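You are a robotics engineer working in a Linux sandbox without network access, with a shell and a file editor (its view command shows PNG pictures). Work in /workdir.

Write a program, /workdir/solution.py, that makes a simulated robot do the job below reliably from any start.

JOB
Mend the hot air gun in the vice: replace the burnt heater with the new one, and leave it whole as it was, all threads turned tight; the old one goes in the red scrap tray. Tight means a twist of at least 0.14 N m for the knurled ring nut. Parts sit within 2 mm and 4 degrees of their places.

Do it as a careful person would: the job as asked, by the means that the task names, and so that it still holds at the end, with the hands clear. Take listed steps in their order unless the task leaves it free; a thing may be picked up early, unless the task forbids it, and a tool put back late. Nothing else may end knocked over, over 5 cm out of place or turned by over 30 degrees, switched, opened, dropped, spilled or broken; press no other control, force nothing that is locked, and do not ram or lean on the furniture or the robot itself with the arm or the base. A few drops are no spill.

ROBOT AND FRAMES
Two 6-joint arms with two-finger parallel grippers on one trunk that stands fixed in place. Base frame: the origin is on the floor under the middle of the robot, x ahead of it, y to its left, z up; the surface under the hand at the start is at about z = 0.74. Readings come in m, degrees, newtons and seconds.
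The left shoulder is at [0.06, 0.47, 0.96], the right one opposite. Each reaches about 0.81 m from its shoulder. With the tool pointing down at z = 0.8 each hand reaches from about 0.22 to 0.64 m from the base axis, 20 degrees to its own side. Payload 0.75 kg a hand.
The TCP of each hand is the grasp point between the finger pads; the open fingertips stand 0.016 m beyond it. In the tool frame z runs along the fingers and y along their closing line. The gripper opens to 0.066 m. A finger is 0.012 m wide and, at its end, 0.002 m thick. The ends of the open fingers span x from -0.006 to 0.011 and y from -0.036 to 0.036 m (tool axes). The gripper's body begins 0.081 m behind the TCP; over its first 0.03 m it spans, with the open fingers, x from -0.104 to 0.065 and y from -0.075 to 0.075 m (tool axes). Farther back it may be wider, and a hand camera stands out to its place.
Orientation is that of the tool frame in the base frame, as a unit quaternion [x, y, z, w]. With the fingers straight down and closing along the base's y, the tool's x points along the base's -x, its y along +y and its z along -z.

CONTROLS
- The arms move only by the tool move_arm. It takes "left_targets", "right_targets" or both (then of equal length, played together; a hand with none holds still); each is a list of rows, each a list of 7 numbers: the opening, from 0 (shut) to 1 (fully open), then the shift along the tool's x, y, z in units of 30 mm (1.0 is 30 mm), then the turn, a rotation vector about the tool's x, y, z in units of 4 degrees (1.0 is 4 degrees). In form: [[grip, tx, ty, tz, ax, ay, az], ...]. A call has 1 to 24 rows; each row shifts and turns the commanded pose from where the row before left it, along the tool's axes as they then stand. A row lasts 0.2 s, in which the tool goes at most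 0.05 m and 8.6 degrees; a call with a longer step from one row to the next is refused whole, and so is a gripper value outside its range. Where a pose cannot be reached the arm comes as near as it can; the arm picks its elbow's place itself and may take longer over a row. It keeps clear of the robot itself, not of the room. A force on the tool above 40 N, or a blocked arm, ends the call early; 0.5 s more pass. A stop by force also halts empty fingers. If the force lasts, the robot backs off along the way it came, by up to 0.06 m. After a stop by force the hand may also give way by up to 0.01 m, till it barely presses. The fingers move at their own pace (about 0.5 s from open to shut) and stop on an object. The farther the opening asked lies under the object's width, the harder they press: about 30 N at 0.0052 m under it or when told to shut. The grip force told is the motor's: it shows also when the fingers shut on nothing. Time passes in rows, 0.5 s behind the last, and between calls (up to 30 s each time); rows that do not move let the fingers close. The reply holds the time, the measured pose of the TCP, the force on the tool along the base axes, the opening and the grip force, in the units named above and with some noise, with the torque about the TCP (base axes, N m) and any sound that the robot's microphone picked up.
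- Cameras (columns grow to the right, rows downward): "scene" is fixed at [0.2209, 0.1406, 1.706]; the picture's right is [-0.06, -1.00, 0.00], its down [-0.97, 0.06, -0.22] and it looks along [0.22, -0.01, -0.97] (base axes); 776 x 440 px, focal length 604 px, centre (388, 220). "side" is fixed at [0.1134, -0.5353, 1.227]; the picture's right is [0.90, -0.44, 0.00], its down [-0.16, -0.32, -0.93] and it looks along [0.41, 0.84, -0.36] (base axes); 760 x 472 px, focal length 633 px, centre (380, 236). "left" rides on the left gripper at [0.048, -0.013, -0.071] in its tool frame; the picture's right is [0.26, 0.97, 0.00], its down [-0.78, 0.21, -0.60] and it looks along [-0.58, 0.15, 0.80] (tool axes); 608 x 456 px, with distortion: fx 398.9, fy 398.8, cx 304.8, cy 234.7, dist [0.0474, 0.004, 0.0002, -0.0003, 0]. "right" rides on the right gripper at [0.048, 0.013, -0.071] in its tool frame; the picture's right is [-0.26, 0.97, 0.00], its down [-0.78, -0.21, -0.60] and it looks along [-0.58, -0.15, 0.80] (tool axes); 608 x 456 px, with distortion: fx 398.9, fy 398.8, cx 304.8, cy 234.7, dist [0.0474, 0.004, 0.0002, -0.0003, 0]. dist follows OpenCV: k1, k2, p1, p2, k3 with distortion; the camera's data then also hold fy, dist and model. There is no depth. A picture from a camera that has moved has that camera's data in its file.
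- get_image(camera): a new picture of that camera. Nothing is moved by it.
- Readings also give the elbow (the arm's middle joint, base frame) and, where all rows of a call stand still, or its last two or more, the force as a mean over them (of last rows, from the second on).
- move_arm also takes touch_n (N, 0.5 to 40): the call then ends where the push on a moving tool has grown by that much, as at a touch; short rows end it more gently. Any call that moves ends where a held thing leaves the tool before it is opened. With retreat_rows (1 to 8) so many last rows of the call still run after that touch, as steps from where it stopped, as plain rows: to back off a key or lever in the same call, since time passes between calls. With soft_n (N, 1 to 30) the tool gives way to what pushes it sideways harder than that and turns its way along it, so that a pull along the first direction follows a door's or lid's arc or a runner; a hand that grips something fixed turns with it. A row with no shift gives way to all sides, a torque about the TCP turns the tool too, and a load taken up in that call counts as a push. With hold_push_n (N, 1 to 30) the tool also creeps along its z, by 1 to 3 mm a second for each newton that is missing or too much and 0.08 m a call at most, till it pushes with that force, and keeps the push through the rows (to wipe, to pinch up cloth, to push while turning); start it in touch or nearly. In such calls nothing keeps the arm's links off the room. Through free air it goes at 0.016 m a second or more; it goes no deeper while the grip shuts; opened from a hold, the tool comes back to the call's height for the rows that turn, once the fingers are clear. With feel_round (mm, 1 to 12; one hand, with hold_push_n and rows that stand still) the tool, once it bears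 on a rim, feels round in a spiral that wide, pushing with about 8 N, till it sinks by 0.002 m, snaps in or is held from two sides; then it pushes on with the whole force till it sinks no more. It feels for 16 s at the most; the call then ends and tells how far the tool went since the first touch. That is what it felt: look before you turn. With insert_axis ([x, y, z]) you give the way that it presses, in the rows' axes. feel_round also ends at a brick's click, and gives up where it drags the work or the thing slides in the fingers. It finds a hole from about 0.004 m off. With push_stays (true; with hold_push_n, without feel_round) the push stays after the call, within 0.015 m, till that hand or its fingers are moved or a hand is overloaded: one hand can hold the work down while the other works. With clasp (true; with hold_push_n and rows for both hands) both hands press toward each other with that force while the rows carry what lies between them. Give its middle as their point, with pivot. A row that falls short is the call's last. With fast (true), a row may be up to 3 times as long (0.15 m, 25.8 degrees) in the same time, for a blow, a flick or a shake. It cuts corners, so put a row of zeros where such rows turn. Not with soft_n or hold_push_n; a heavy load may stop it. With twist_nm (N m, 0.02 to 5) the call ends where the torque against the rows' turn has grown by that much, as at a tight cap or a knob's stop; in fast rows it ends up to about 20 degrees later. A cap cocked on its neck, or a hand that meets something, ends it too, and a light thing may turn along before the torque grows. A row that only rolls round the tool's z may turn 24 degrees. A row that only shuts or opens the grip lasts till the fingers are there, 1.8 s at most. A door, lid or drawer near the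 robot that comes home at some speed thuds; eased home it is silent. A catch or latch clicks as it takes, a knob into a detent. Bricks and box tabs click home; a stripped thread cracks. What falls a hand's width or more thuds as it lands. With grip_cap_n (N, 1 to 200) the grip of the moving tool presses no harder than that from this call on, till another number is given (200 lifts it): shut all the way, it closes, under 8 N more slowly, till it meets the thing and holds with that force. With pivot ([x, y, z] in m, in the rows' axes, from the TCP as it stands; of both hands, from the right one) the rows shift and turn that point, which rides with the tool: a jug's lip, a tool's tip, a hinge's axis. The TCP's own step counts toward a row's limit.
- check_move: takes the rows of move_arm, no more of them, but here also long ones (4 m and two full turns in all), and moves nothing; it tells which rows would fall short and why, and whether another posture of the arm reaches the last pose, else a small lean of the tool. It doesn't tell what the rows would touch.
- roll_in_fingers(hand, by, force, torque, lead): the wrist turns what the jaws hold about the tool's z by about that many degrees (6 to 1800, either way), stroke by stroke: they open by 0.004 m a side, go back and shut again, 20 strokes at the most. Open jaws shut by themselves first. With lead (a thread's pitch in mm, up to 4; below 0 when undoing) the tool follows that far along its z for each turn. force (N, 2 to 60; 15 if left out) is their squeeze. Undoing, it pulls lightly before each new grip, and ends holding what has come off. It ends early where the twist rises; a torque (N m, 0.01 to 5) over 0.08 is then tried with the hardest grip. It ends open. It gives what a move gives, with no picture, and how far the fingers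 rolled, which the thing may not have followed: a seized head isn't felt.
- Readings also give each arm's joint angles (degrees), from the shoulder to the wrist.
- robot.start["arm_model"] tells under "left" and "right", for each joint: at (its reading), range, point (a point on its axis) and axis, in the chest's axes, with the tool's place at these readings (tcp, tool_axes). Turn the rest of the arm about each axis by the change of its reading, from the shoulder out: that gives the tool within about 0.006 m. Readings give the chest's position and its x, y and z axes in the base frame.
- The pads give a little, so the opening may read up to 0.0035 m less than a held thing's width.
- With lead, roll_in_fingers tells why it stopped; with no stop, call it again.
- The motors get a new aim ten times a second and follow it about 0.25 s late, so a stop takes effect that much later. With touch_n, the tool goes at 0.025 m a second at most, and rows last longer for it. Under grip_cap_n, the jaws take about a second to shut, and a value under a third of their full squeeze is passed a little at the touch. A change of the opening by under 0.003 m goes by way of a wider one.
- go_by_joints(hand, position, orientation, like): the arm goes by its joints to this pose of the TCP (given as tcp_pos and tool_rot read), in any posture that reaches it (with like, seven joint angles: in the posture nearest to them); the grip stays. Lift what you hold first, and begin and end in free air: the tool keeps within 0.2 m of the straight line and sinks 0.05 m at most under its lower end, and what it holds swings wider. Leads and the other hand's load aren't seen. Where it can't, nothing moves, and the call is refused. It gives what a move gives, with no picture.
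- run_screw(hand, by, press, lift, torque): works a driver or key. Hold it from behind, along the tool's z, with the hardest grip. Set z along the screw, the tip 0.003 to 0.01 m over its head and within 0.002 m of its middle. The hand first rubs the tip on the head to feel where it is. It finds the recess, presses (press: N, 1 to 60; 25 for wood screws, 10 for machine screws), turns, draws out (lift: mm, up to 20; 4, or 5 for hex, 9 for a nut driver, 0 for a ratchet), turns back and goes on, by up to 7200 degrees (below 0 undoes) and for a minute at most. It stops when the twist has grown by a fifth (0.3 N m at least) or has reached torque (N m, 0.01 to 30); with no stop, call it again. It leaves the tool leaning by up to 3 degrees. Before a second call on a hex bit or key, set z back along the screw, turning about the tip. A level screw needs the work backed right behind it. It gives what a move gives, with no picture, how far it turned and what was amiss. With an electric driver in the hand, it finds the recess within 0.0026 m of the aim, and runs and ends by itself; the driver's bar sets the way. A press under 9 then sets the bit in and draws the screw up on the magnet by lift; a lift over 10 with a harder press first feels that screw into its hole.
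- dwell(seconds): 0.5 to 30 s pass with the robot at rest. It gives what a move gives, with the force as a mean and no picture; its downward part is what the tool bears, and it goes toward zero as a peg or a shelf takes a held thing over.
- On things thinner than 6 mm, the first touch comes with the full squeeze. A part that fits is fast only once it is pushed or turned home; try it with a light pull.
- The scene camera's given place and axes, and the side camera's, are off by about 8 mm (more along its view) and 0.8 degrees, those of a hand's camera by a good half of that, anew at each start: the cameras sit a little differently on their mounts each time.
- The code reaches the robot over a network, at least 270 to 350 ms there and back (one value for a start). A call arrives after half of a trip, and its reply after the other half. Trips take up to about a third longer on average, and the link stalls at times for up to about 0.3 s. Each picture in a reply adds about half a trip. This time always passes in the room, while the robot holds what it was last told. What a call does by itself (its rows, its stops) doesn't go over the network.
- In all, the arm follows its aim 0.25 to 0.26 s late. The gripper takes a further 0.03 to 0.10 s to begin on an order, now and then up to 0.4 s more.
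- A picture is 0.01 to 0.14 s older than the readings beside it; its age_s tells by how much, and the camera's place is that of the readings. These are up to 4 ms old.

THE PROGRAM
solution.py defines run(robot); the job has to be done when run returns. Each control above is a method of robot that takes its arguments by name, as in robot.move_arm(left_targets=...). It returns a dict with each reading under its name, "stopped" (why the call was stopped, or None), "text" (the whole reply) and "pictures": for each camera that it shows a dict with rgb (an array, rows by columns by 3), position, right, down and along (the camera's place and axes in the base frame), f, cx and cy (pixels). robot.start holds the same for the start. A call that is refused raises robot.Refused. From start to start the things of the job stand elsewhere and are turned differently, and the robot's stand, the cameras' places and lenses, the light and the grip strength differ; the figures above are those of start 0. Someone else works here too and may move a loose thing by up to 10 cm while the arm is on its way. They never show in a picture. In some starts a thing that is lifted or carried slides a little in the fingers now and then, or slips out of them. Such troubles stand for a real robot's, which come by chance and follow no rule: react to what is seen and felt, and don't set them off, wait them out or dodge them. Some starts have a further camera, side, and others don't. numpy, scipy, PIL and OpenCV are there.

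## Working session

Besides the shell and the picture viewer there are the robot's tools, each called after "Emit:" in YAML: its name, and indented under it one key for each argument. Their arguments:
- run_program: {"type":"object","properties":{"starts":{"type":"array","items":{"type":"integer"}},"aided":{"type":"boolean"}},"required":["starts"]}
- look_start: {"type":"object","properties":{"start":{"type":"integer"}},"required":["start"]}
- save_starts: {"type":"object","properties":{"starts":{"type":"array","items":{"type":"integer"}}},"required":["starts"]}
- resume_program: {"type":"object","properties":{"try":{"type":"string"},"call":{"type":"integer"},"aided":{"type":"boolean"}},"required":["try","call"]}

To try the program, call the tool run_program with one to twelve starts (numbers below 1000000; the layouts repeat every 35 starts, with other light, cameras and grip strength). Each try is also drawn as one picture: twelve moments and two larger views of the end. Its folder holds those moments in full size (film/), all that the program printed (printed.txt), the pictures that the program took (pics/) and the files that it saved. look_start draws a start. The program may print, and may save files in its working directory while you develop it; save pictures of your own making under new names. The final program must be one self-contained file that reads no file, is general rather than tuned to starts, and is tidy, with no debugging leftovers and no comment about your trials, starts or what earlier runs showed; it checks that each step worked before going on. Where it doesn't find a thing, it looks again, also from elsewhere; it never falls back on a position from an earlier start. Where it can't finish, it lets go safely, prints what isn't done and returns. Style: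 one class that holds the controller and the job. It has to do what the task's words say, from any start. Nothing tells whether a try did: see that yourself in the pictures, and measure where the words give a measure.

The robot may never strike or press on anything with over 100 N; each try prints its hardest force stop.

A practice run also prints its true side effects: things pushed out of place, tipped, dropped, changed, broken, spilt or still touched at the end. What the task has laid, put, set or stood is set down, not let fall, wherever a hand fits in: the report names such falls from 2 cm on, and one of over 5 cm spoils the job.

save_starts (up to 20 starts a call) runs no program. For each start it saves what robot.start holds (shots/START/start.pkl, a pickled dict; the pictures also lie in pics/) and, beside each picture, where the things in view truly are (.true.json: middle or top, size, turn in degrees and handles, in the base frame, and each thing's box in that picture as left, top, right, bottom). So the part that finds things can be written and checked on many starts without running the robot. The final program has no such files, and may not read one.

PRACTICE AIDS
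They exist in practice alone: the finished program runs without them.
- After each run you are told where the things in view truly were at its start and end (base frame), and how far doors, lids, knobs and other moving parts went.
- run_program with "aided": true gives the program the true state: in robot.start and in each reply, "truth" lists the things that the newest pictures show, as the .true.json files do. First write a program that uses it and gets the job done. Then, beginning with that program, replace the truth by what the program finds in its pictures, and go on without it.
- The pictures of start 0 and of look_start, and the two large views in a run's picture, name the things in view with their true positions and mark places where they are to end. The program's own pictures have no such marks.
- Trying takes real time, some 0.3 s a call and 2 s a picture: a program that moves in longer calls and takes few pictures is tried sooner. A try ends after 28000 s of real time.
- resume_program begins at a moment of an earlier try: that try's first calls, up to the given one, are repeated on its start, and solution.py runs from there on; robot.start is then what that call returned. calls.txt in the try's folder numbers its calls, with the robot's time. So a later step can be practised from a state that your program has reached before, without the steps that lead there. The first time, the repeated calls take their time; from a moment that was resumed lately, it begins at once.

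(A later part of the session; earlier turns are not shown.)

Emit:
run_program:
  starts: [20]
  aided: true

```text
start 20: the program ran to its end; ended at 72 s after 149 calls; force stops 0; side effects: none; picture: runs/045_start20/film.png
truly, at the start (base frame, m): steel heater tube middle [0.455, 0.105, 0.891], turned -90.0 degrees; new heater middle [0.395, -0.067, 0.782], turned -79.0 degrees; knurled ring nut middle [0.455, 0.105, 0.85], turned -90.0 degrees; scrap top [0.465, 0.275, 0.744], turned -87.0 degrees; earpiece middle [0.373, -0.163, 0.754], turned -95.0 degrees; heater stand middle [0.395, -0.067, 0.753], turned -79.0 degrees; wide camera middle [0.433, -0.163, 0.755], turned -98.0 degrees; main camera middle [0.373, -0.225, 0.755], turned -84.0 degrees; main board middle [0.433, -0.221, 0.754], turned -87.0 degrees; small parts board middle [0.445, -0.225, 0.746], turned -90.0 degrees; main board cover middle [0.505, -0.195, 0.752], turned -93.0 degrees; front camera middle [0.373, -0.283, 0.754], turned -86.0 degrees; copper shield can middle [0.433, -0.283, 0.752], turned -94.0 degrees; red scrap tray middle [0.465, 0.275, 0.754], turned -87.0 degrees; hot air gun leaflet middle [0.666, 0.123, 0.873], turned -90.0 degrees
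truly, at the end (base frame, m): steel heater tube middle [0.455, 0.105, 0.891], turned -90.0 degrees; new heater middle [0.395, -0.067, 0.782], turned -79.0 degrees; knurled ring nut middle [0.455, 0.105, 0.85], turned -90.0 degrees; scrap top [0.465, 0.275, 0.744], turned -87.0 degrees; red scrap tray middle [0.465, 0.275, 0.754], turned -87.0 degrees; heater stand middle [0.395, -0.067, 0.753], turned -79.0 degrees; front camera middle [0.373, -0.283, 0.754], turned -86.0 degrees; hot air gun leaflet middle [0.666, 0.123, 0.873], turned -90.0 degrees; main camera middle [0.373, -0.225, 0.755], turned -84.0 degrees; earpiece middle [0.373, -0.163, 0.754], turned -95.0 degrees; copper shield can middle [0.433, -0.283, 0.752], turned -94.0 degrees; wide camera middle [0.433, -0.163, 0.755], turned -98.0 degrees; main board middle [0.433, -0.221, 0.754], turned -87.0 degrees; empty phone frame middle [0.465, -0.45, 0.754], turned -90.0 degrees; small parts board middle [0.445, -0.225, 0.746], turned -90.0 degrees; vibration motor middle [0.505, -0.275, 0.754], turned -90.0 degrees
0.15 0 [(0.72, 0.24), (0.76, 0.23), (0.79, 0.2), (0.82, 0.19), (0.85, 0.18), (0.88, 0.085)]
0.3 0 [(0.72, 0.24), (0.76, 0.23), (0.79, 0.2), (0.82, 0.19), (0.85, 0.185), (0.88, 0.085)]
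0.0 0 [(0.72, 0.24), (0.76, 0.23), (0.79, 0.2), (0.82, 0.19), (0.85, 0.085), (0.88, 0.085)]
0.15 45 [(0.72, 0.33), (0.76, 0.305), (0.79, 0.28), (0.82, 0.28), (0.85, 0.17), (0.88, 0.085)]
every row is in reach
```

```bash
cd /workdir; cp -r src src_v9; cp dev/main.py dev/fallback_043.py; wc -l src/*.py; cat solution.py
```

```text
  137 src/10_math.py
   53 src/20_mesh.py
  105 src/30_models.py
  154 src/40_vision.py
   53 src/50_class.py
  130 src/60_estimate.py
  110 src/61_see.py
  151 src/70_move.py
   75 src/71_plan.py
  106 src/80_find.py
  114 src/81_nut.py
  191 src/82_carry.py
   95 src/83_fit.py
   81 src/84_main.py
    2 src/90_run.py
 1557 total
import sys; sys.path.insert(0,'/workdir/dev')
from debug import *
def run(robot):
    def probe(J):
        J.drive(J.solve(pose((0.27, -0.35, 1.05), facing(0)), "right"), side="right")
        def short(T,via):
            a=J.aims['left']; rows=[[1.0,*(unstep(inv(x)@y)/ROW).tolist()] for x,y in ((a,via),(via,T))]
            t=robot.check_move(left_targets=rows)['text']; return 'body' in t,t
        for y,tilt in ((.15,0),(.3,0),(0.0,0),(.15,45)):
            J.go(pose((.34,y,.9),facing(0,tilt))); out=[]
            for z in (.72,.76,.79,.82,.85,.88):
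                lo,hi=.08,.4
                for _ in range(6):
                    m=(lo+hi)/2
                    b,t=short(pose((m,y,z),facing(0,tilt)),pose((.4,y,z),facing(0,tilt)))
                    lo,hi=(m,hi) if b else (lo,m)
                out.append((z,round(hi,3)))
            print(y,tilt,out)
        print(t[:300])
    play(robot,steps=[probe])
```

```bash
cd /workdir; cat src/50_class.py src/71_plan.py src/82_carry.py
```

```text
# ---------------------------------------------------------------- the job

SLOTS = ["joints", "hand", "left", "scene", "vice", "tray", "stand", "tube", "nut", "old", "new", *FINGERS]
TITLES = {"vice": "vice", "tray": "scrap tray", "stand": "heater stand", "tube": "heater tube",
          "old": "burnt heater", "new": "new heater"}

WORK_AREA = ((0.22, 0.64), (-0.22, 0.52))
MOUNT = np.array([0.0481, -0.0128, -0.0709])
PAD, FINGERTIP = np.array([0.002, 0, 0.002]), np.array([(-0.001, 0, 0.016), (0.009, 0, 0.016)])
FRICTION = np.radians([[0.17, 3.9, 0.45, 0.25, 0.45, 0.2], [0.17, 0.5, 0.55, 0.25, 0.25, 0.2]])
CREEP = 0.8 * MM
ROW = np.repeat([0.03, 4 * DEG], 3)
FAINT, CLEAR, PLAIN, SHARP = 0.4, 0.5, 0.57, 0.69

# Heights over the table, and sizes, in metres.
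HEATER_SEAT, TUBE_SEAT, NUT_SEAT, NUT_FREE, STAND_SEAT = 0.099, 0.108, 0.1025, 0.1072, 0.0086
NUT_HEIGHT, PITCH = 0.0143, 0.0015
THREAD = 360 * (NUT_FREE - NUT_SEAT) / PITCH
SEATS = {"tube": {"vice": TUBE_SEAT}, "old": {"vice": HEATER_SEAT}, "new": {"vice": HEATER_SEAT, "stand": STAND_SEAT}}
GRIP_HEIGHT = {"tube": 0.048, "old": 0.052, "new": 0.052}
WIDTH = {"tube": 0.021, "old": 0.0163, "new": 0.0163}
LYING_PLAY = 0.006
TIGHT = 0.38
# Offsets to try where a part does not go in: away from the camera and sideways (mm), and a twist (degrees).
DITHERS = [(0, 0, 0), (0, 0, 0), (-0.9, 0, 0), (0.9, 0, 0), (0, 0.8, 0), (0, -0.8, 0), (-1.8, 0, 0), (1.8, 0, 0),
           (0, 0, 6), (0, 0, -6), (0, 0, 12), (0, 0, -12)]


class HeaterSwap:
    """Controller and job. All poses live in one tree with a common covariance that pictures correct."""

    def __init__(self, robot):
        self.robot = robot
        self.state = robot.start
        self.arms = {side: make_arm(robot.start, side) for side in ("left", "right")}
        self.aims = {side: arm.tool for side, arm in self.arms.items()}
        self.opening, self.trim = 1.0, np.zeros(3)
        self.q = self.last_seen_from = self.joints()
        self.held = self.lost = self.spot = self.first_scene = None
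        self.thread, self.undone = "stuck", 0
        self.surveyed = self.scrapped = self.snapped = False

        tool, eye = self.arms["left"].tool, make_view(robot.start["pictures"]["left"]).told
        self.mount = pose(MOUNT, tool[:3, :3].T @ eye[:3, :3])
        self.bias = eye[:3, 3] - apply(tool, MOUNT)
        self.things, self.offsets = {}, np.zeros(6)
        self.doubt = np.zeros((6 * len(SLOTS),) * 2)
        self.define("hand", "joints", np.eye(4), 1.5, 0.2)
        self.define("left", "hand", self.mount, (4, 4, 7), 0.5)
        self.define("scene", None, make_view(robot.start["pictures"]["scene"]).told, (6, 6, 12), 0.7)
        # Each joint may be off by degrees, but together they leave the TCP within millimetres over the table.
        rates = forward(self.arms["left"], self.solve(pose((0.45, 0.15, 0.85), facing(-40))))[1][:3] / (7 * MM)
        self.doubt[:6, :6] = np.linalg.inv(np.diag(np.radians([2, 2, 2, 4, 4, 4]) ** -2) + rates.T @ rates)
    def carried(self, name):
        return self.held is not None and name in self.family(self.held)

    def obstacles(self, spare=()):
        return np.vstack([(0, 0, 0, 0)] + [np.c_[apply(self.where(name), balls[:, :3]), balls[:, 3]]
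                                           for name, balls in BALLS.items()
                                           if name in self.things and name not in spare and not self.carried(name)])

    def clearance(self, poses, spare=()):
        """Least room between the hand with its load, at any of these poses, and the table or a thing."""
        balls, half = self.obstacles(spare), self.gap() / 2
        boxes = np.r_[GRIPPER, [((-0.025, -half - 0.035, -0.081), (0.03, half + 0.035, -0.03)),
                                ((-0.012, -half - 0.012, -0.03), (0.015, half + 0.012, -0.005)),
                                ((-0.004, -half - 0.005, -0.005), (0.011, half + 0.005, 0.016))]]
        load = [(apply(inv(self.where("hand")) @ self.where(name), own[:, :3]), own[:, 3])
                for name, own in BALLS.items() if name in self.things and self.carried(name)]
        room = 1.0
        for T in poses:
            centres = apply(inv(T), balls[:, :3])[:, None]
            outside = np.linalg.norm(centres - np.clip(centres, boxes[:, 0], boxes[:, 1]), axis=2)
            lowest = T[2, 3] + (boxes[:-2] * T[2, :3]).min(1).sum(1)
            room = min(room, (outside - balls[:, 3:]).min(), lowest.min() - TABLE)
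            for points, radii in load:
                room = min(room, (np.linalg.norm(centres - points, axis=2) - radii - balls[:, 3:]).min())
        return room

    def outward(self, point):
        return bearing(point - self.arms["left"].points[0])

    def inward(self, T):
        return -turn("z", self.outward(T[:3, 3]))[:, 0]

    def reachable(self, T, bend):
        return self.posture(T, bend) is not None

    def drawn_in(self, T):
        """The pose, shifted toward the shoulder as far as it takes to reach it."""
        tried = (moved(T, self.inward(T) * distance) for distance in np.arange(0, 0.3, 0.01))
        return next((near for near in tried if self.reachable(near, 15)), T)

    def sweep(self, stops):
        """Poses that the hand passes on its way through these."""
        arm, poses = self.arms["left"], []
        a, first = self.where("hand")[:3, 3], self.q
        for b, last in ((stop[:3, 3], self.need_posture(stop)) for stop in stops):
            poses += [pose(a + share * (b - a), forward(arm, first + share * (last - first) + self.offsets)[0][:3, :3])
                      for share in np.linspace(0.1, 1, 16)]
            a, first = b, last
        return poses

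    def travel(self, T):
        """Goes to a pose in free air, over whatever stands between."""
        here = self.where("hand")
        wanted = min(0.02, 0.8 * self.clearance([here, T]))
        swings = self.held and here[:3, 2] @ T[:3, 2] < 0.5
        best, best_room = [T], -1.0
        for level in np.r_[TABLE + 0.09 if swings else 0, max(here[2, 3], T[2, 3]) + np.arange(0, 0.2, 0.02)]:
            raised = [self.drawn_in(moved(end, UP * (level - end[2, 3]))) for end in (here, T) if level > end[2, 3]]
            stops = raised + [T]
            room = self.clearance(self.sweep(stops)) if all(self.reachable(stop, 5) for stop in stops) else -1.0
            if room > best_room:
                best, best_room = stops, room
            if best_room >= wanted:
                break
        for stop in best:
            self.go(stop)

    def awkwardness(self, poses, spare=()):
        """A cost for poses with a stretched elbow, a straight wrist or little room; infinite if one cannot be taken."""
        postures = [self.posture(T, 10) for T in poses]
        if any(q is None for q in postures):
            return np.inf
        elbow, wrist = np.min(postures, 0)[[2, 4]] / DEG
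        room = self.clearance(poses, spare) / MM
        return 0.6 * max(50 - elbow, 0) + 0.6 * max(25 - wrist, 0) + 2 * max(14 - room, 0) if room > 3 else np.inf
    # ------------------------------------------------------------ taking and setting down

    def grip_pose(self, name, R, shift):
        """A tilted hand grips nearer to the foot, which its camera must see."""
        own = self.where(name)
        point = apply(own, (0, 0, GRIP_HEIGHT[name] + shift - min(0.033 * (1 + own[:3, 2] @ R[:, 2]), 0.013)))
        T = pose(point - R @ PAD, R)
        if not lies(own):
            return T
        # No fingertip gets under a lying thing, and one wedges it away from a wall that it lies against.
        lowest = apply(T, FINGERTIP)[:, 2].min() - abs(R[2, 1]) * (WIDTH[name] / 2 + LYING_PLAY)
        balls = self.obstacles(self.family(name))
        room = np.linalg.norm(balls[:, :3] - point, axis=1) - balls[:, 3]
        aside = np.sign((point - balls[room.argmin(), :3]) @ R[:, 1]) * (room.min() < WIDTH[name] / 2) * LYING_PLAY
        return moved(T, max(point[2] - lowest - WIDTH[name] / 2 + MM, 0) * R[:, 2] / R[2, 2] + aside * R[:, 1])

    def grips_on(self, name):
        """Costs, hand axes and shifts along a thing for holding it. One that lies is best held ready to stand up."""
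        own = self.where(name)
        if not lies(own):
            tilts = (*range(0, 44, 4), *range(44, 61, 2))
            return [(tilt + abs(swing) / 4 + 4 * shift, facing(self.outward(own[:3, 3]) + swing, tilt), shift * MM)
                    for swing, tilt, shift in product(range(-60, 61, 10), tilts, (0, 5))]
        axis = own[:3, 2]
        ahead = aligning(UP, axis) @ facing(bearing(axis))
        return [(abs(roll) + abs(shift) + min(abs(tilt - 90) + 180 * (name != "old"), 2 * tilt + 200 * back),
                 spin(roll * DEG * axis) @ ahead @ turn("y", -tilt) @ turn("z", 180 * back), shift * MM)
                for tilt, roll, back, shift in product(range(50, 131, 8), (0, -10, 10, -20, 20), (0, 1), (0, -14, 14))]

    def choose_grip(self, name, lift, also):
        """The best way to hold a thing; if it stands, one that also suits the poses that also gives for it."""
        lying, best, least = lies(self.where(name)), None, np.inf
        spare = self.family(name) + ["old", "new"] * (name == "tube" and not lying)
        for cost, *way in sorted(self.grips_on(name), key=lambda option: option[0]):
            if cost >= least:
                break
            T = self.grip_pose(name, *way)
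            poses = [T, moved(T, lift * UP), moved(T, -0.04 * T[:3, 2])]
            extra = self.awkwardness(poses, spare + ["tray", "stand"] * bool(lying))
            if cost + extra < least and lying:
                extra += 15 * max(4 - self.clearance(poses, spare) / MM, 0)
            elif cost + extra < least:
                extra = min(self.awkwardness(poses + also(T), spare), extra + 300)
            if cost + extra < least:
                best, least = way, cost + extra
        if best is None:
            raise RuntimeError(f"there is no way to reach the {TITLES[name]}")
        return best

    def grasp(self, name, lift=0.0, also=lambda T: []):
        lying = lies(self.where(name))
        self.set_gap(WIDTH[name] + 2 * LYING_PLAY if lying else 0.05)
        R, shift = self.choose_grip(name, lift, also)
        self.travel(self.drawn_in(moved(self.grip_pose(name, R, shift), -0.05 * R[:, 2])))
        spot = self.where(name)[:3, 3]
        self.confirm(name)
        if np.linalg.norm(self.where(name)[:3, 3] - spot) > 0.012:
            raise RuntimeError(f"the {TITLES[name]} has been moved")
        if lying:
            self.go(moved(self.grip_pose(name, R, shift), -0.022 * R[:, 2]), 1.5 * MM, pace=0.01)
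        self.go(self.grip_pose(name, R, shift), pace=0.004 if lying else 0.01)
        self.confirm(name)
        self.go(self.grip_pose(name, R, shift), 1 * MM, pace=0.004)
        self.set_gap(0, grip_cap_n=30)
        if abs(self.gap() - WIDTH[name]) > 0.0018:
            self.lose(name, spot)
            raise RuntimeError(f"the fingers did not close on the {TITLES[name]}")
        held = inv(self.where("hand")) @ self.where(name)
        held = pose(PAD, aligning(held[:3, 2], held[:3, 2] * [1, 0, 1])) @ pose(-PAD) @ held
        held[1, 3] = 0
        self.held, self.spot = name, self.where(name)[:3, 3]
        self.define(name, "hand", held, 1.2, (2, 2, 7 if lying else 2))
        if name == "tube":
            self.define("nut", "tube", pose((0, 0, NUT_SEAT - TUBE_SEAT)), 0.4, 0.5)

    def take(self, name, lift, also=lambda T: []):
        if self.held != name:
            if self.root(name) != "vice":
                self.locate(name)
            self.grasp(name, lift, also)
            self.go(moved(self.where("hand"), lift * UP), pace=0.004)
        self.watch()

    def watch(self, *others):
        """Looks at the held thing, and at others that should be in view."""
        if self.gap() < 0.004:
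            raise RuntimeError(f"the {TITLES[self.held]} has slipped out")
        view, self.spot = self.picture(), self.where(self.held)[:3, 3]
        if self.held == "tube" and (height := self.over_seat("tube")) < 0.02:
            self.define("nut", "tube", pose((0, 0, max(NUT_FREE - height, NUT_SEAT) - TUBE_SEAT)),
                        (0.4, 0.4, 1.5 if height < 0.007 else 0.4), 0.5)
        self.follow(view, self.held)
        return [self.follow(view, name) for name in others]

    def over_seat(self, name):
        """How high a part is over its seat on the gun; infinite if it is elsewhere."""
        *aside, height = apply(inv(self.where("vice")), self.where(name)[:3, 3])
        return height - SEATS[name]["vice"] if np.hypot(*aside) < 0.005 else np.inf

    def bringing(self, goal):
        """The hand's pose that brings the held thing to the goal."""
        return goal @ inv(self.things[self.held].pose)

    def upright(self, position, heading):
        """The held thing upright at a position, turned so that the hand has that heading."""
        R = self.where(self.held)[:3, :3]
        level = aligning(R[:, 2], UP)
        now = heading_of(level @ self.where("hand")[:3])
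        return pose(position, turn("z", heading - now) @ level @ R)

    def release(self, parent=None, gap=0.045):
        name, T = self.held, self.where(self.held)
        self.set_gap(gap)
        self.held = None
        self.define(name, parent, inv(self.where(parent)) @ T, 1.5, 1.5)

    def back_off(self):
        hand = self.where("hand")
        self.go(self.drawn_in(moved(hand, -0.05 * hand[:3, 2])), pace=0.012)

    def free_spot(self):
        """A place on the mat before the vice that is well away from everything."""
        balls = self.obstacles()
        spots = apply(self.where("vice"), np.array(grid((-130, -110), range(-40, 201, 20), 0)) * MM)
        room = (np.linalg.norm(spots[:, None, :2] - balls[:, :2], axis=2) - balls[:, 3]).min(1)
        reach = np.linalg.norm((spots - self.arms["left"].points[0])[:, :2], axis=1)
        return spots[np.argmax(np.minimum(room, 0.065) - 0.1 * abs(reach - 0.4))]

    def lay_pose(self, point, heading, lean):
        """The hand's pose that sets the held thing on a surface, about a point and leaning back from a heading."""
        way, sine = turn("z", heading), np.sin(lean * DEG)
        rise = (0.018 if self.held == "tube" else 0.0095) * sine ** 4
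        goal = self.upright(point + 0.027 * sine * way[:, 0] + rise * UP, heading)
        goal[:3, :3] = spin(-lean * DEG * way[:, 1]) @ goal[:3, :3]
        return self.bringing(goal)

    def choose_lay(self, point, headings, spare=()):
        """The best of the headings, given with their costs, and a lean: the tube upright if it can be, a heater low."""
        leans = {0: 0, -90: 200, 90: 200} if self.held == "tube" else {-90: 0, 90: 0, 50: 0, 45: 10, 40: 20, 35: 30}

        def cost(way):
            poses = [self.lay_pose(point + height * UP, *way) for height in (0, 0.05)]
            swing = wrap(way[0] - self.outward(point))
            return self.awkwardness(poses, spare) + abs(swing) / 9 + headings[way[0]] + leans[way[1]]
        return min(product(headings, leans), key=cost)

    def put_down(self):
        """Sets the held thing down on the mat. What does not stand there is looked for before it is taken again."""
        name, spot = self.held, self.free_spot()
        heading, lean = self.choose_lay(spot, {self.outward(spot) + swing: 0 for swing in range(-120, 121, 20)})
        self.travel(self.lay_pose(spot + 0.03 * UP, heading, lean))
        self.watch()
        self.go(self.lay_pose(spot - 0.002 * UP, heading, lean), pace=0.004)
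        self.release(gap=0.035 if lean else 0.045)
        if lean:
            self.lose(name, spot)
        else:
            self.define("tube", None, pose((*self.where("tube")[:2, 3], TABLE)), (2, 2, 0.3), 0.5)
            self.define("nut", "tube", np.eye(4), 0.4, 0.5)
            self.follow(self.picture(), "tube")
        self.go(moved(self.where("hand"), 0.07 * UP), pace=0.015)

    def park_tube(self):
        if self.on_gun("nut"):
            self.define("nut", "tube", inv(self.where("tube")) @ self.where("nut"), 0.5, 1)
        self.take("tube", 0.075)
        if not self.scrapped and "old" not in self.things:
            self.define("old", "vice", pose((0, 0, HEATER_SEAT)), 0.5, (1, 1, 3))
        self.put_down()

    def scrap_old(self):
        def bottom(height=0.0):
            return apply(self.where("tray"), (0, 0, 0.004 + height))

        if self.held == "old":
            self.locate("tray")
        self.take("old", 0.03)
        across = bearing(self.where("tray")[:3, 0])
        way = self.choose_lay(bottom(), {across: 15, across + 90: 0, across + 180: 15, across + 270: 0}, ["tray"])
        self.travel(self.lay_pose(bottom(0.05), *way))
        for height in (0.02, 0):
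            if not self.watch("tray")[0]:
                raise RuntimeError("the scrap tray is not where it was")
            self.go(self.lay_pose(bottom(height), *way), pace=0.006)
        self.release(gap=0.035)
        self.lose("old", bottom())
        self.go(moved(self.where("hand"), 0.06 * UP), pace=0.015)
        self.set_gap(0.066)
        view = self.look_at(bottom(), 0.24)
        if self.follow(view, "tray") and self.tray_cover(view) > 0.03:
            self.lost, self.scrapped = None, True
```

```bash
cd /workdir; cat src/80_find.py src/81_nut.py src/83_fit.py src/84_main.py
```

```text
    # ------------------------------------------------------------ finding the things

    def vantage(self, point, distance, swing=0):
        """A clear hand pose from which its camera sees the point between the fingers, from that far or more."""
        for share, farther in product((1, 0.7, 0.4, 0), np.arange(0, 0.2, 0.02)):
            R = facing(self.outward(point) + share * np.clip(wrap(swing), -160, 160))
            eye = apply(self.mount, (distance + farther) * unit(np.array([0.05, -0.1, 1])))
            T = pose(point - R @ eye, R)
            if (share * swing == 0 or self.reachable(T, 15)) and self.clearance([self.drawn_in(T)]) > 0.02:
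                break
        return self.drawn_in(T)

    def overview(self):
        self.travel(pose((0.3, 0.47, 1.0), facing(0)))
        return self.picture("scene")

    def look_at(self, point, distance, swing=0):
        self.travel(self.vantage(point, distance, swing))
        return self.picture()

    def outlooks(self, name, near):
        """Pictures to search, each with its area: about a place, where the scene has changed, and all over."""
        def about(spot, reach):
            return [(at - reach, at + reach) for at in spot[:2]]

        if near is not None:
            near = np.array([*near[:2], TABLE + 0.04])
            yield self.look_at(near, 0.3), about(near, 0.06)
            scene = self.overview()
            if name not in SEATS:
                yield scene, about(near, 0.13)
            for swing, spot in product((0, 70, -70), self.changes(scene, near)):
                yield self.look_at(spot, 0.22, swing), about(spot, 0.025)
        for (x, distance, swing), y in product(((0.44, 0.42, 0), (0.5, 0.36, 35)), (0.15, -0.03, 0.33)):
            yield self.look_at(np.array([x, y, TABLE]), distance, swing), WORK_AREA

    def discover(self, name, near, check):
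        """Searches picture after picture until the thing is found and the check bears that out."""
        for view, area in self.outlooks(name, near):
            if name != "vice":
                self.follow(view, "vice")
            if self.search(view, name, area) and check():
                return
        raise RuntimeError(f"the {TITLES[name]} was not found")

    def inspect(self, name):
        """Tells whether a look from near by shows a thing; one that lies is seen from its foot end."""
        T = self.where(self.root(name))
        point = self.where(name)[:3, 3] + 0.03 * T[:3, 2]
        view = self.look_at(point, *((0.15, bearing(T[:3, 2]) - self.outward(point)) if lies(T) else (0.22, 0)))
        seen = self.follow(view, self.root(name))
        if seen and name == "new" and lies(T):
            self.loosen(name, 0, (0, 0, 10))
            self.find_twist(view, name, range(0, 180, 15))
        return seen

    def locate(self, name):
        """Makes sure of a thing's place. If it has gone from there, what it stood in is looked for first."""
        root, spot = self.root(name), self.where(name)[:3, 3]
        if self.inspect(name):
            return
        if root != name:
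            self.lose(name, spot)
        self.discover(root, spot, lambda: self.inspect(root))
        if self.lost:
            self.spot = self.where(root)[:3, 3]
            self.find_lost()

    def confirm(self, name):
        """Takes a new look at a thing, with what it stands on."""
        if not any(self.follow(self.picture(), self.root(name)) for _ in range(2)):
            raise RuntimeError(f"the {TITLES[name]} is not where it was")

    def inspect_gun(self):
        """Tells whether the gun shows, and learns from it and the fingers how the hand and its camera truly stand."""
        self.define("tube", "vice", pose((0, 0, TUBE_SEAT)), 0.4, 0.3)
        self.define("nut", "vice", pose((0, 0, NUT_SEAT)), (0.3, 0.3, 0.7), 0.3)
        self.travel(self.vantage(apply(self.where("vice"), (0, 0, 0.05)), 0.3))
        for gap in (0.014, 0.035, 0.066):
            self.set_gap(gap)
            self.see(self.picture(), *FINGERS)
        for distance, enough in ((0.3, 0.66), (0.33, 0.64), (0.25, 0.6), (0.38, 0.55)):
            fit = self.fit(self.look_at(apply(self.where("vice"), (0, 0, 0.05)), distance), self.family("vice"))
            if fit.score > enough:
                self.accept(fit)
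                view = self.look_at(apply(self.where("vice"), (0, 0, 0.07)), 0.18)
                return self.see(view, *self.family("vice")) and self.find_twist(view, "vice", (0, 180))
            if fit.score > FAINT:
                self.accept(Record(change=fit.change, doubt=self.doubt))
        return False

    def inspect_stand(self):
        self.define("new", "stand", pose((0, 0, STAND_SEAT)), 0.4, (0.5, 0.5, 2))
        return self.inspect("new")

    def survey(self):
        """Finds the things with the scene camera, or else with the hand's, and makes sure of each from near by."""
        self.drive(self.solve(pose((0.27, -0.35, 1.05), facing(0)), "right"), side="right")
        scene = self.overview()
        self.first_scene = scene.tones
        checks = {"vice": self.inspect_gun, "stand": self.inspect_stand, "tray": lambda: self.inspect("tray")}
        found = [name for name in checks if self.search(scene, name, WORK_AREA)]
        for name, check in checks.items():
            if not (name in found and check()):
                self.discover(name, None, check)
        self.surveyed = True
    # ------------------------------------------------------------ the ring nut

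    def nut_pose(self, wrist=0):
        """Fingertips on the upper half of the nut, with the last joint at about that angle."""
        point = apply(self.where("nut"), (0, 0, NUT_HEIGHT + 0.0085))
        for tilt in range(12):
            T = pose(point, facing(self.outward(point), tilt) @ turn("z", -wrist))
            if self.reachable(T, 14):
                return T
        raise RuntimeError("the ring nut is out of reach")

    def roll(self, degrees, pace=20, rest=0, **options):
        """Turns the hand about its own axis; above 0 is anticlockwise from above."""
        n = int(abs(degrees) / pace) + 1
        return self.play([self.aims["left"] @ pose(rotation=turn("z", -degrees * min(k / n, 1)))
                          for k in range(1, n + rest + 1)], **options)

    def wrist(self):
        return self.q[5] / DEG

    def off_centre(self):
        return np.linalg.norm((self.where("hand") - self.nut_pose())[:2, 3])

    def reach_nut(self):
        if not self.on_gun("nut"):
            self.define("nut", "vice", pose((0, 0, NUT_FREE)), (0.4, 0.4, 1.5), 1)
        T = self.nut_pose()
        self.set_gap(0.066)
        self.travel(self.drawn_in(moved(T, 0.05 * T[:3, 0] + 0.03 * UP)))
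        self.confirm("vice")
        self.go(moved(self.nut_pose(), 0.008 * UP), pace=0.01)
        self.confirm("vice")
        self.go(self.nut_pose(), pace=0.005)

    def unwind(self, wrist):
        """Opens and rolls the hand around the nut."""
        self.set_gap(0.054)
        if self.off_centre() > 4 * MM:
            self.go(self.nut_pose(self.wrist()), 2 * MM, pace=0.005)
        self.roll(wrist - self.wrist())

    def pinch_nut(self, wrist, force):
        self.unwind(wrist)
        self.see(self.picture(), *self.family("vice"))
        self.go(self.nut_pose(wrist), 1.5 * MM, pace=0.005)
        self.set_gap(0, grip_cap_n=force)
        if not 0.031 < self.gap() < 0.038:
            raise RuntimeError("the fingers did not close on the ring nut")

    def advance_nut(self, degrees):
        nut = self.things["nut"]
        nut.pose[2, 3] = np.clip(nut.pose[2, 3] + PITCH * degrees / 360, NUT_SEAT, NUT_FREE)
        self.loosen("nut", (0, 0, 0.4), 0)
        self.undone = max(min(self.undone, THREAD) + degrees, 0)

    def comes_up(self):
        """Pulls lightly, notes whether the hand rose, and goes back."""
        start, q = self.where("hand"), self.q
        self.drive(self.need_posture(moved(start, 0.009 * UP)), pace=0.002)
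        rise = self.where("hand")[2, 3] - start[2, 3]
        self.drive(q, pace=0.002)
        return rise > 0.004

    def undo_nut(self):
        """Long strokes for the length of the thread, then short and gentle ones until the nut can be lifted."""
        self.reach_nut()
        self.thread = "stuck"
        for _ in range(10):
            self.pinch_nut(-160, 25 if self.undone else 200)
            if self.undone < THREAD:
                self.roll(320)
            else:
                self.roll(120, pace=6, twist_nm=0.2)
            self.advance_nut(self.wrist() + 160)
            if self.undone >= THREAD and self.comes_up():
                self.thread = "free"
                self.unwind(0)
                return
        raise RuntimeError("the ring nut did not come off its thread")

    def screw_down(self):
        """One stroke of tightening, in small steps wherever the nut resists. Tells whether it got tight."""
        easy, hard = 4, 0.0
        while self.wrist() > -150:
            if easy >= 4:
                easy *= self.roll(max(-160 - self.wrist(), -180), pace=8, twist_nm=0.1)
                continue
            size = 3 if easy else 1.5
            self.roll(-size, pace=2, rest=3)
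            twist = self.state["left_wrist_torque"][2]
            easy = easy + 1 if twist < 0.11 else 0
            hard += size * (twist > 0.2)
            if twist > TIGHT or hard > 45 or hard > 8 and self.off_centre() > 4 * MM:
                return True
        return False

    def tighten_nut(self):
        self.reach_nut()
        for _ in range(8):
            self.pinch_nut(160, 8 if self.thread == "free" else 200)
            self.thread = "started"
            tight = self.screw_down()
            self.advance_nut(self.wrist() - 160)
            if tight:
                break
        self.unwind(0)
        self.loosen("nut", (0, 0, 1.5), 0)
        self.confirm("vice")
        self.back_off()
        self.confirm("vice")
        if not tight or self.things["nut"].pose[2, 3] > NUT_SEAT + 1.8 * MM:
            self.thread = "stuck"
            raise RuntimeError("the ring nut did not draw down tight")
        self.thread = "tight"
    # ------------------------------------------------------------ putting together

    def guide(self, seat, height, tolerance, stride, most=0.008):
        """Steers the held thing over its seat by the camera as it sinks to a height. Tells whether it got there."""
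        lowest, idle = np.inf, 0
        while True:
            self.watch("vice")
            off = self.where(self.held)[:3, 3] - seat()[:3, 3]
            above, aside = off[2] - height, np.linalg.norm(off[:2])
            if above < lowest - 0.5 * MM:
                lowest, idle = above, 0
            if idle > 4 or above < -5 * MM or above < 1.2 * MM and aside < tolerance * (1 + idle / 6):
                return above < 1.2 * MM
            idle += 1
            self.nudge(moved(self.bringing(seat()), off[2] * UP), np.clip(above, -1 * MM, stride), most)

    def insert(self, seat, gates):
        """Lowers the held thing to its seat, through gates (height, play, height once it is in)."""
        self.travel(self.bringing(moved(seat(), (gates[0][0] + 0.025) * UP)))
        self.watch("vice")
        self.go(self.bringing(moved(seat(), (gates[0][0] + 0.01) * UP)), pace=0.004)
        for height, play, inside in gates:
            self.guide(seat, height + 0.003, play, 0.005)
            # A slanting hand drifts forward as it pushes, so it aims a little short.
            idling, hand = self.load(), self.where("hand")
            way, short = turn("z", heading_of(hand)), 1.5 * (1 - hand[2, 2] ** 2)
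            for x, y, twist in DITHERS[:8 if self.held == "tube" else None]:
                def aside():
                    return moved(seat(), way @ (x - short, y, 0) * MM) @ pose(rotation=turn("z", twist))
                if self.load() > idling:
                    self.nudge(self.where("hand"), idling - 0.003 - self.load())
                    self.guide(aside, height + 0.003, play, 0)
                if self.guide(aside, inside, 0.003, 0.003, idling + 0.012):
                    break
            else:
                raise RuntimeError(f"the {TITLES[self.held]} did not go into its seat")

    def press(self, depths, until=lambda: False):
        """Pushes straight down, harder step by step, and lets up again."""
        q, idling = self.q, min(self.load(), 0)
        for depth in depths:
            self.play([self.loaded(q, idling + depth - less) for less in (0.003, 0, 0, 0)])
            if until():
                break
        self.play([self.loaded(self.q, idling + less) for less in (0.006, 0.003, 0)])

    def socket_pose(self, R, height=0.0):
        """Where the heater belongs, turned the way that is nearest to R."""
        seat = self.where("vice") @ pose((0, 0, HEATER_SEAT + height))
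        return seat if seat[:3, 0] @ R[:, 0] > 0 else seat @ pose(rotation=turn("z", 180))

    def fit_new(self):
        def at_socket(T):
            start = self.where("new")
            return [self.socket_pose(start[:3, :3], height) @ inv(start) @ T for height in (0, 0.035)]

        def effort(R):
            poses = [self.bringing(self.socket_pose(R, height)) for height in (0.035, 0.015)]
            swing = wrap(heading_of(poses[0]) - self.outward(poses[0][:3, 3]))
            clear = poses[0][2, 2] < -0.4 and apply(inv(self.things["new"].pose), FINGERTIP)[:, 2].min() > 0.016
            return self.awkwardness(poses, ["vice"]) + abs(swing) if clear else np.inf

        if self.on_gun("new") and self.over_seat("new") < 0.004:
            self.grasp("new")
        else:
            self.take("new", 0.03, at_socket)
            R = min((self.where("vice")[:3, :3] @ turn("z", yaw) for yaw in (0, 180)), key=effort)
            if effort(R) == np.inf:
                return self.put_down()
            self.insert(lambda: self.socket_pose(R), [(0.007, 0.55 * MM, 0.0015)])
        steep = self.where("hand")[2, 2] < -0.9
        if not self.snapped:
            self.press(np.arange(0.01, 0.032 if steep else 0.016, 0.004), lambda: self.snapped)
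        self.release("vice")
        self.follow(self.picture(), "vice")
        self.back_off()

    def over_gun(self, T, height):
        """The hand's pose over the gun, facing outward, if it holds the tube as it would at T."""
        seat, tube = apply(self.where("vice"), (0, 0, TUBE_SEAT + height)), self.where("tube")
        R = turn("z", self.outward(seat) - heading_of(T))
        return pose(seat, R @ tube[:3, :3]) @ inv(tube) @ T

    def refit_tube(self):
        self.take("tube", 0.03, lambda T: [self.over_gun(T, height) for height in (0, 0.09)])
        R = self.upright(np.zeros(3), self.outward(self.where("vice")[:3, 3]))[:3, :3]
        self.insert(lambda: pose(apply(self.where("vice"), (0, 0, TUBE_SEAT)), R),
                    [(0.0625, 1.2 * MM, 0.056), (0.0085, 0.7 * MM, 0)])
        self.press([0.01])
        self.leave_tube()

    def leave_tube(self):
        self.release("vice")
        self.define("nut", "tube", pose((0, 0, NUT_FREE - TUBE_SEAT)), (0.4, 0.4, 1.5), 1)
        self.follow(self.picture(), "vice")
    # ------------------------------------------------------------ the course of the job

    def next_step(self):
        if not self.surveyed:
            return self.survey
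        if self.lost:
            return self.find_lost
        if self.on_gun("tube") and (self.thread == "stuck" or self.thread != "free" and not self.snapped):
            return self.undo_nut
        if lies(self.where("tube")) or not self.snapped and (self.on_gun("tube") or self.held == "tube"):
            return self.park_tube
        if not self.snapped:
            return self.fit_new if self.scrapped else self.scrap_old
        if not self.on_gun("tube") or self.thread == "free" and self.over_seat("tube") > 0.002:
            return self.refit_tube
        return None if self.thread == "tight" else self.tighten_nut

    def lose(self, name, spot):
        for member in self.family(name):
            del self.things[member]
        self.held, self.lost, self.spot = None, name, spot

    def find_lost(self):
        """Finds the part that left the fingers. The burnt heater may stay if it lies in the tray."""
        def in_tray():
            middle = apply(inv(self.where("tray")) @ self.where(name), (0, 0, 0.033))
            return name == "old" and (abs(middle) < (0.045, 0.06, 0.025)).all()

        name = self.lost
        self.set_gap(0.066)
        self.discover(name, self.spot, lambda: in_tray() or self.inspect(name))
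        if in_tray():
            del self.things["old"]
            self.scrapped = True
        self.lost = None

    def get_clear(self):
        """Takes the hand out of whatever went wrong."""
        if self.held and self.gap() < 0.004:
            self.lose(self.held, (2 * self.spot + self.where(self.held)[:3, 3]) / 3)
        elif self.held and not self.gripped():
            # It has slid until the fingers caught a thinner end.
            self.watch("vice")
            if self.held != "tube" or self.over_seat("tube") > 0.056:
                return self.put_down()
            self.go(moved(self.where("hand"), -self.over_seat("tube") * UP), pace=0.004)
            self.leave_tube()
        if not self.held:
            self.set_gap(0.055)
        hand = self.where("hand")
        if hand[2, 3] < TABLE + 0.235:
            rise = 0.07 if "tube" in (self.held, self.lost) else 0.04
            self.go(self.drawn_in(moved(hand, rise * UP)), pace=0.006)

    def withdraw(self):
        if self.held:
            self.put_down()
        self.set_gap(0.066)
        self.travel(pose((0.3, 0.35, 1.03), facing(-20)))

    def attempt(self, action):
        try:
            action()
        except Exception as trouble:
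            print(f"Trouble: {trouble}.")
            return False
        return True

    def work(self):
        begun = []
        while (action := self.next_step()) and begun.count(action) < 4:
            begun.append(action)
            if not self.attempt(action):
                self.attempt(self.get_clear)
        if not self.attempt(self.withdraw):
            self.attempt(self.get_clear)
            self.attempt(self.withdraw)
        left = [what for what, done in (("the burnt heater is not in the scrap tray", self.scrapped),
                                        ("the new heater is not fitted", self.snapped),
                                        ("the ring nut is not tight", self.thread == "tight")) if not done]
        print(f"Not done: {', '.join(left)}." if action else "Done.")
```

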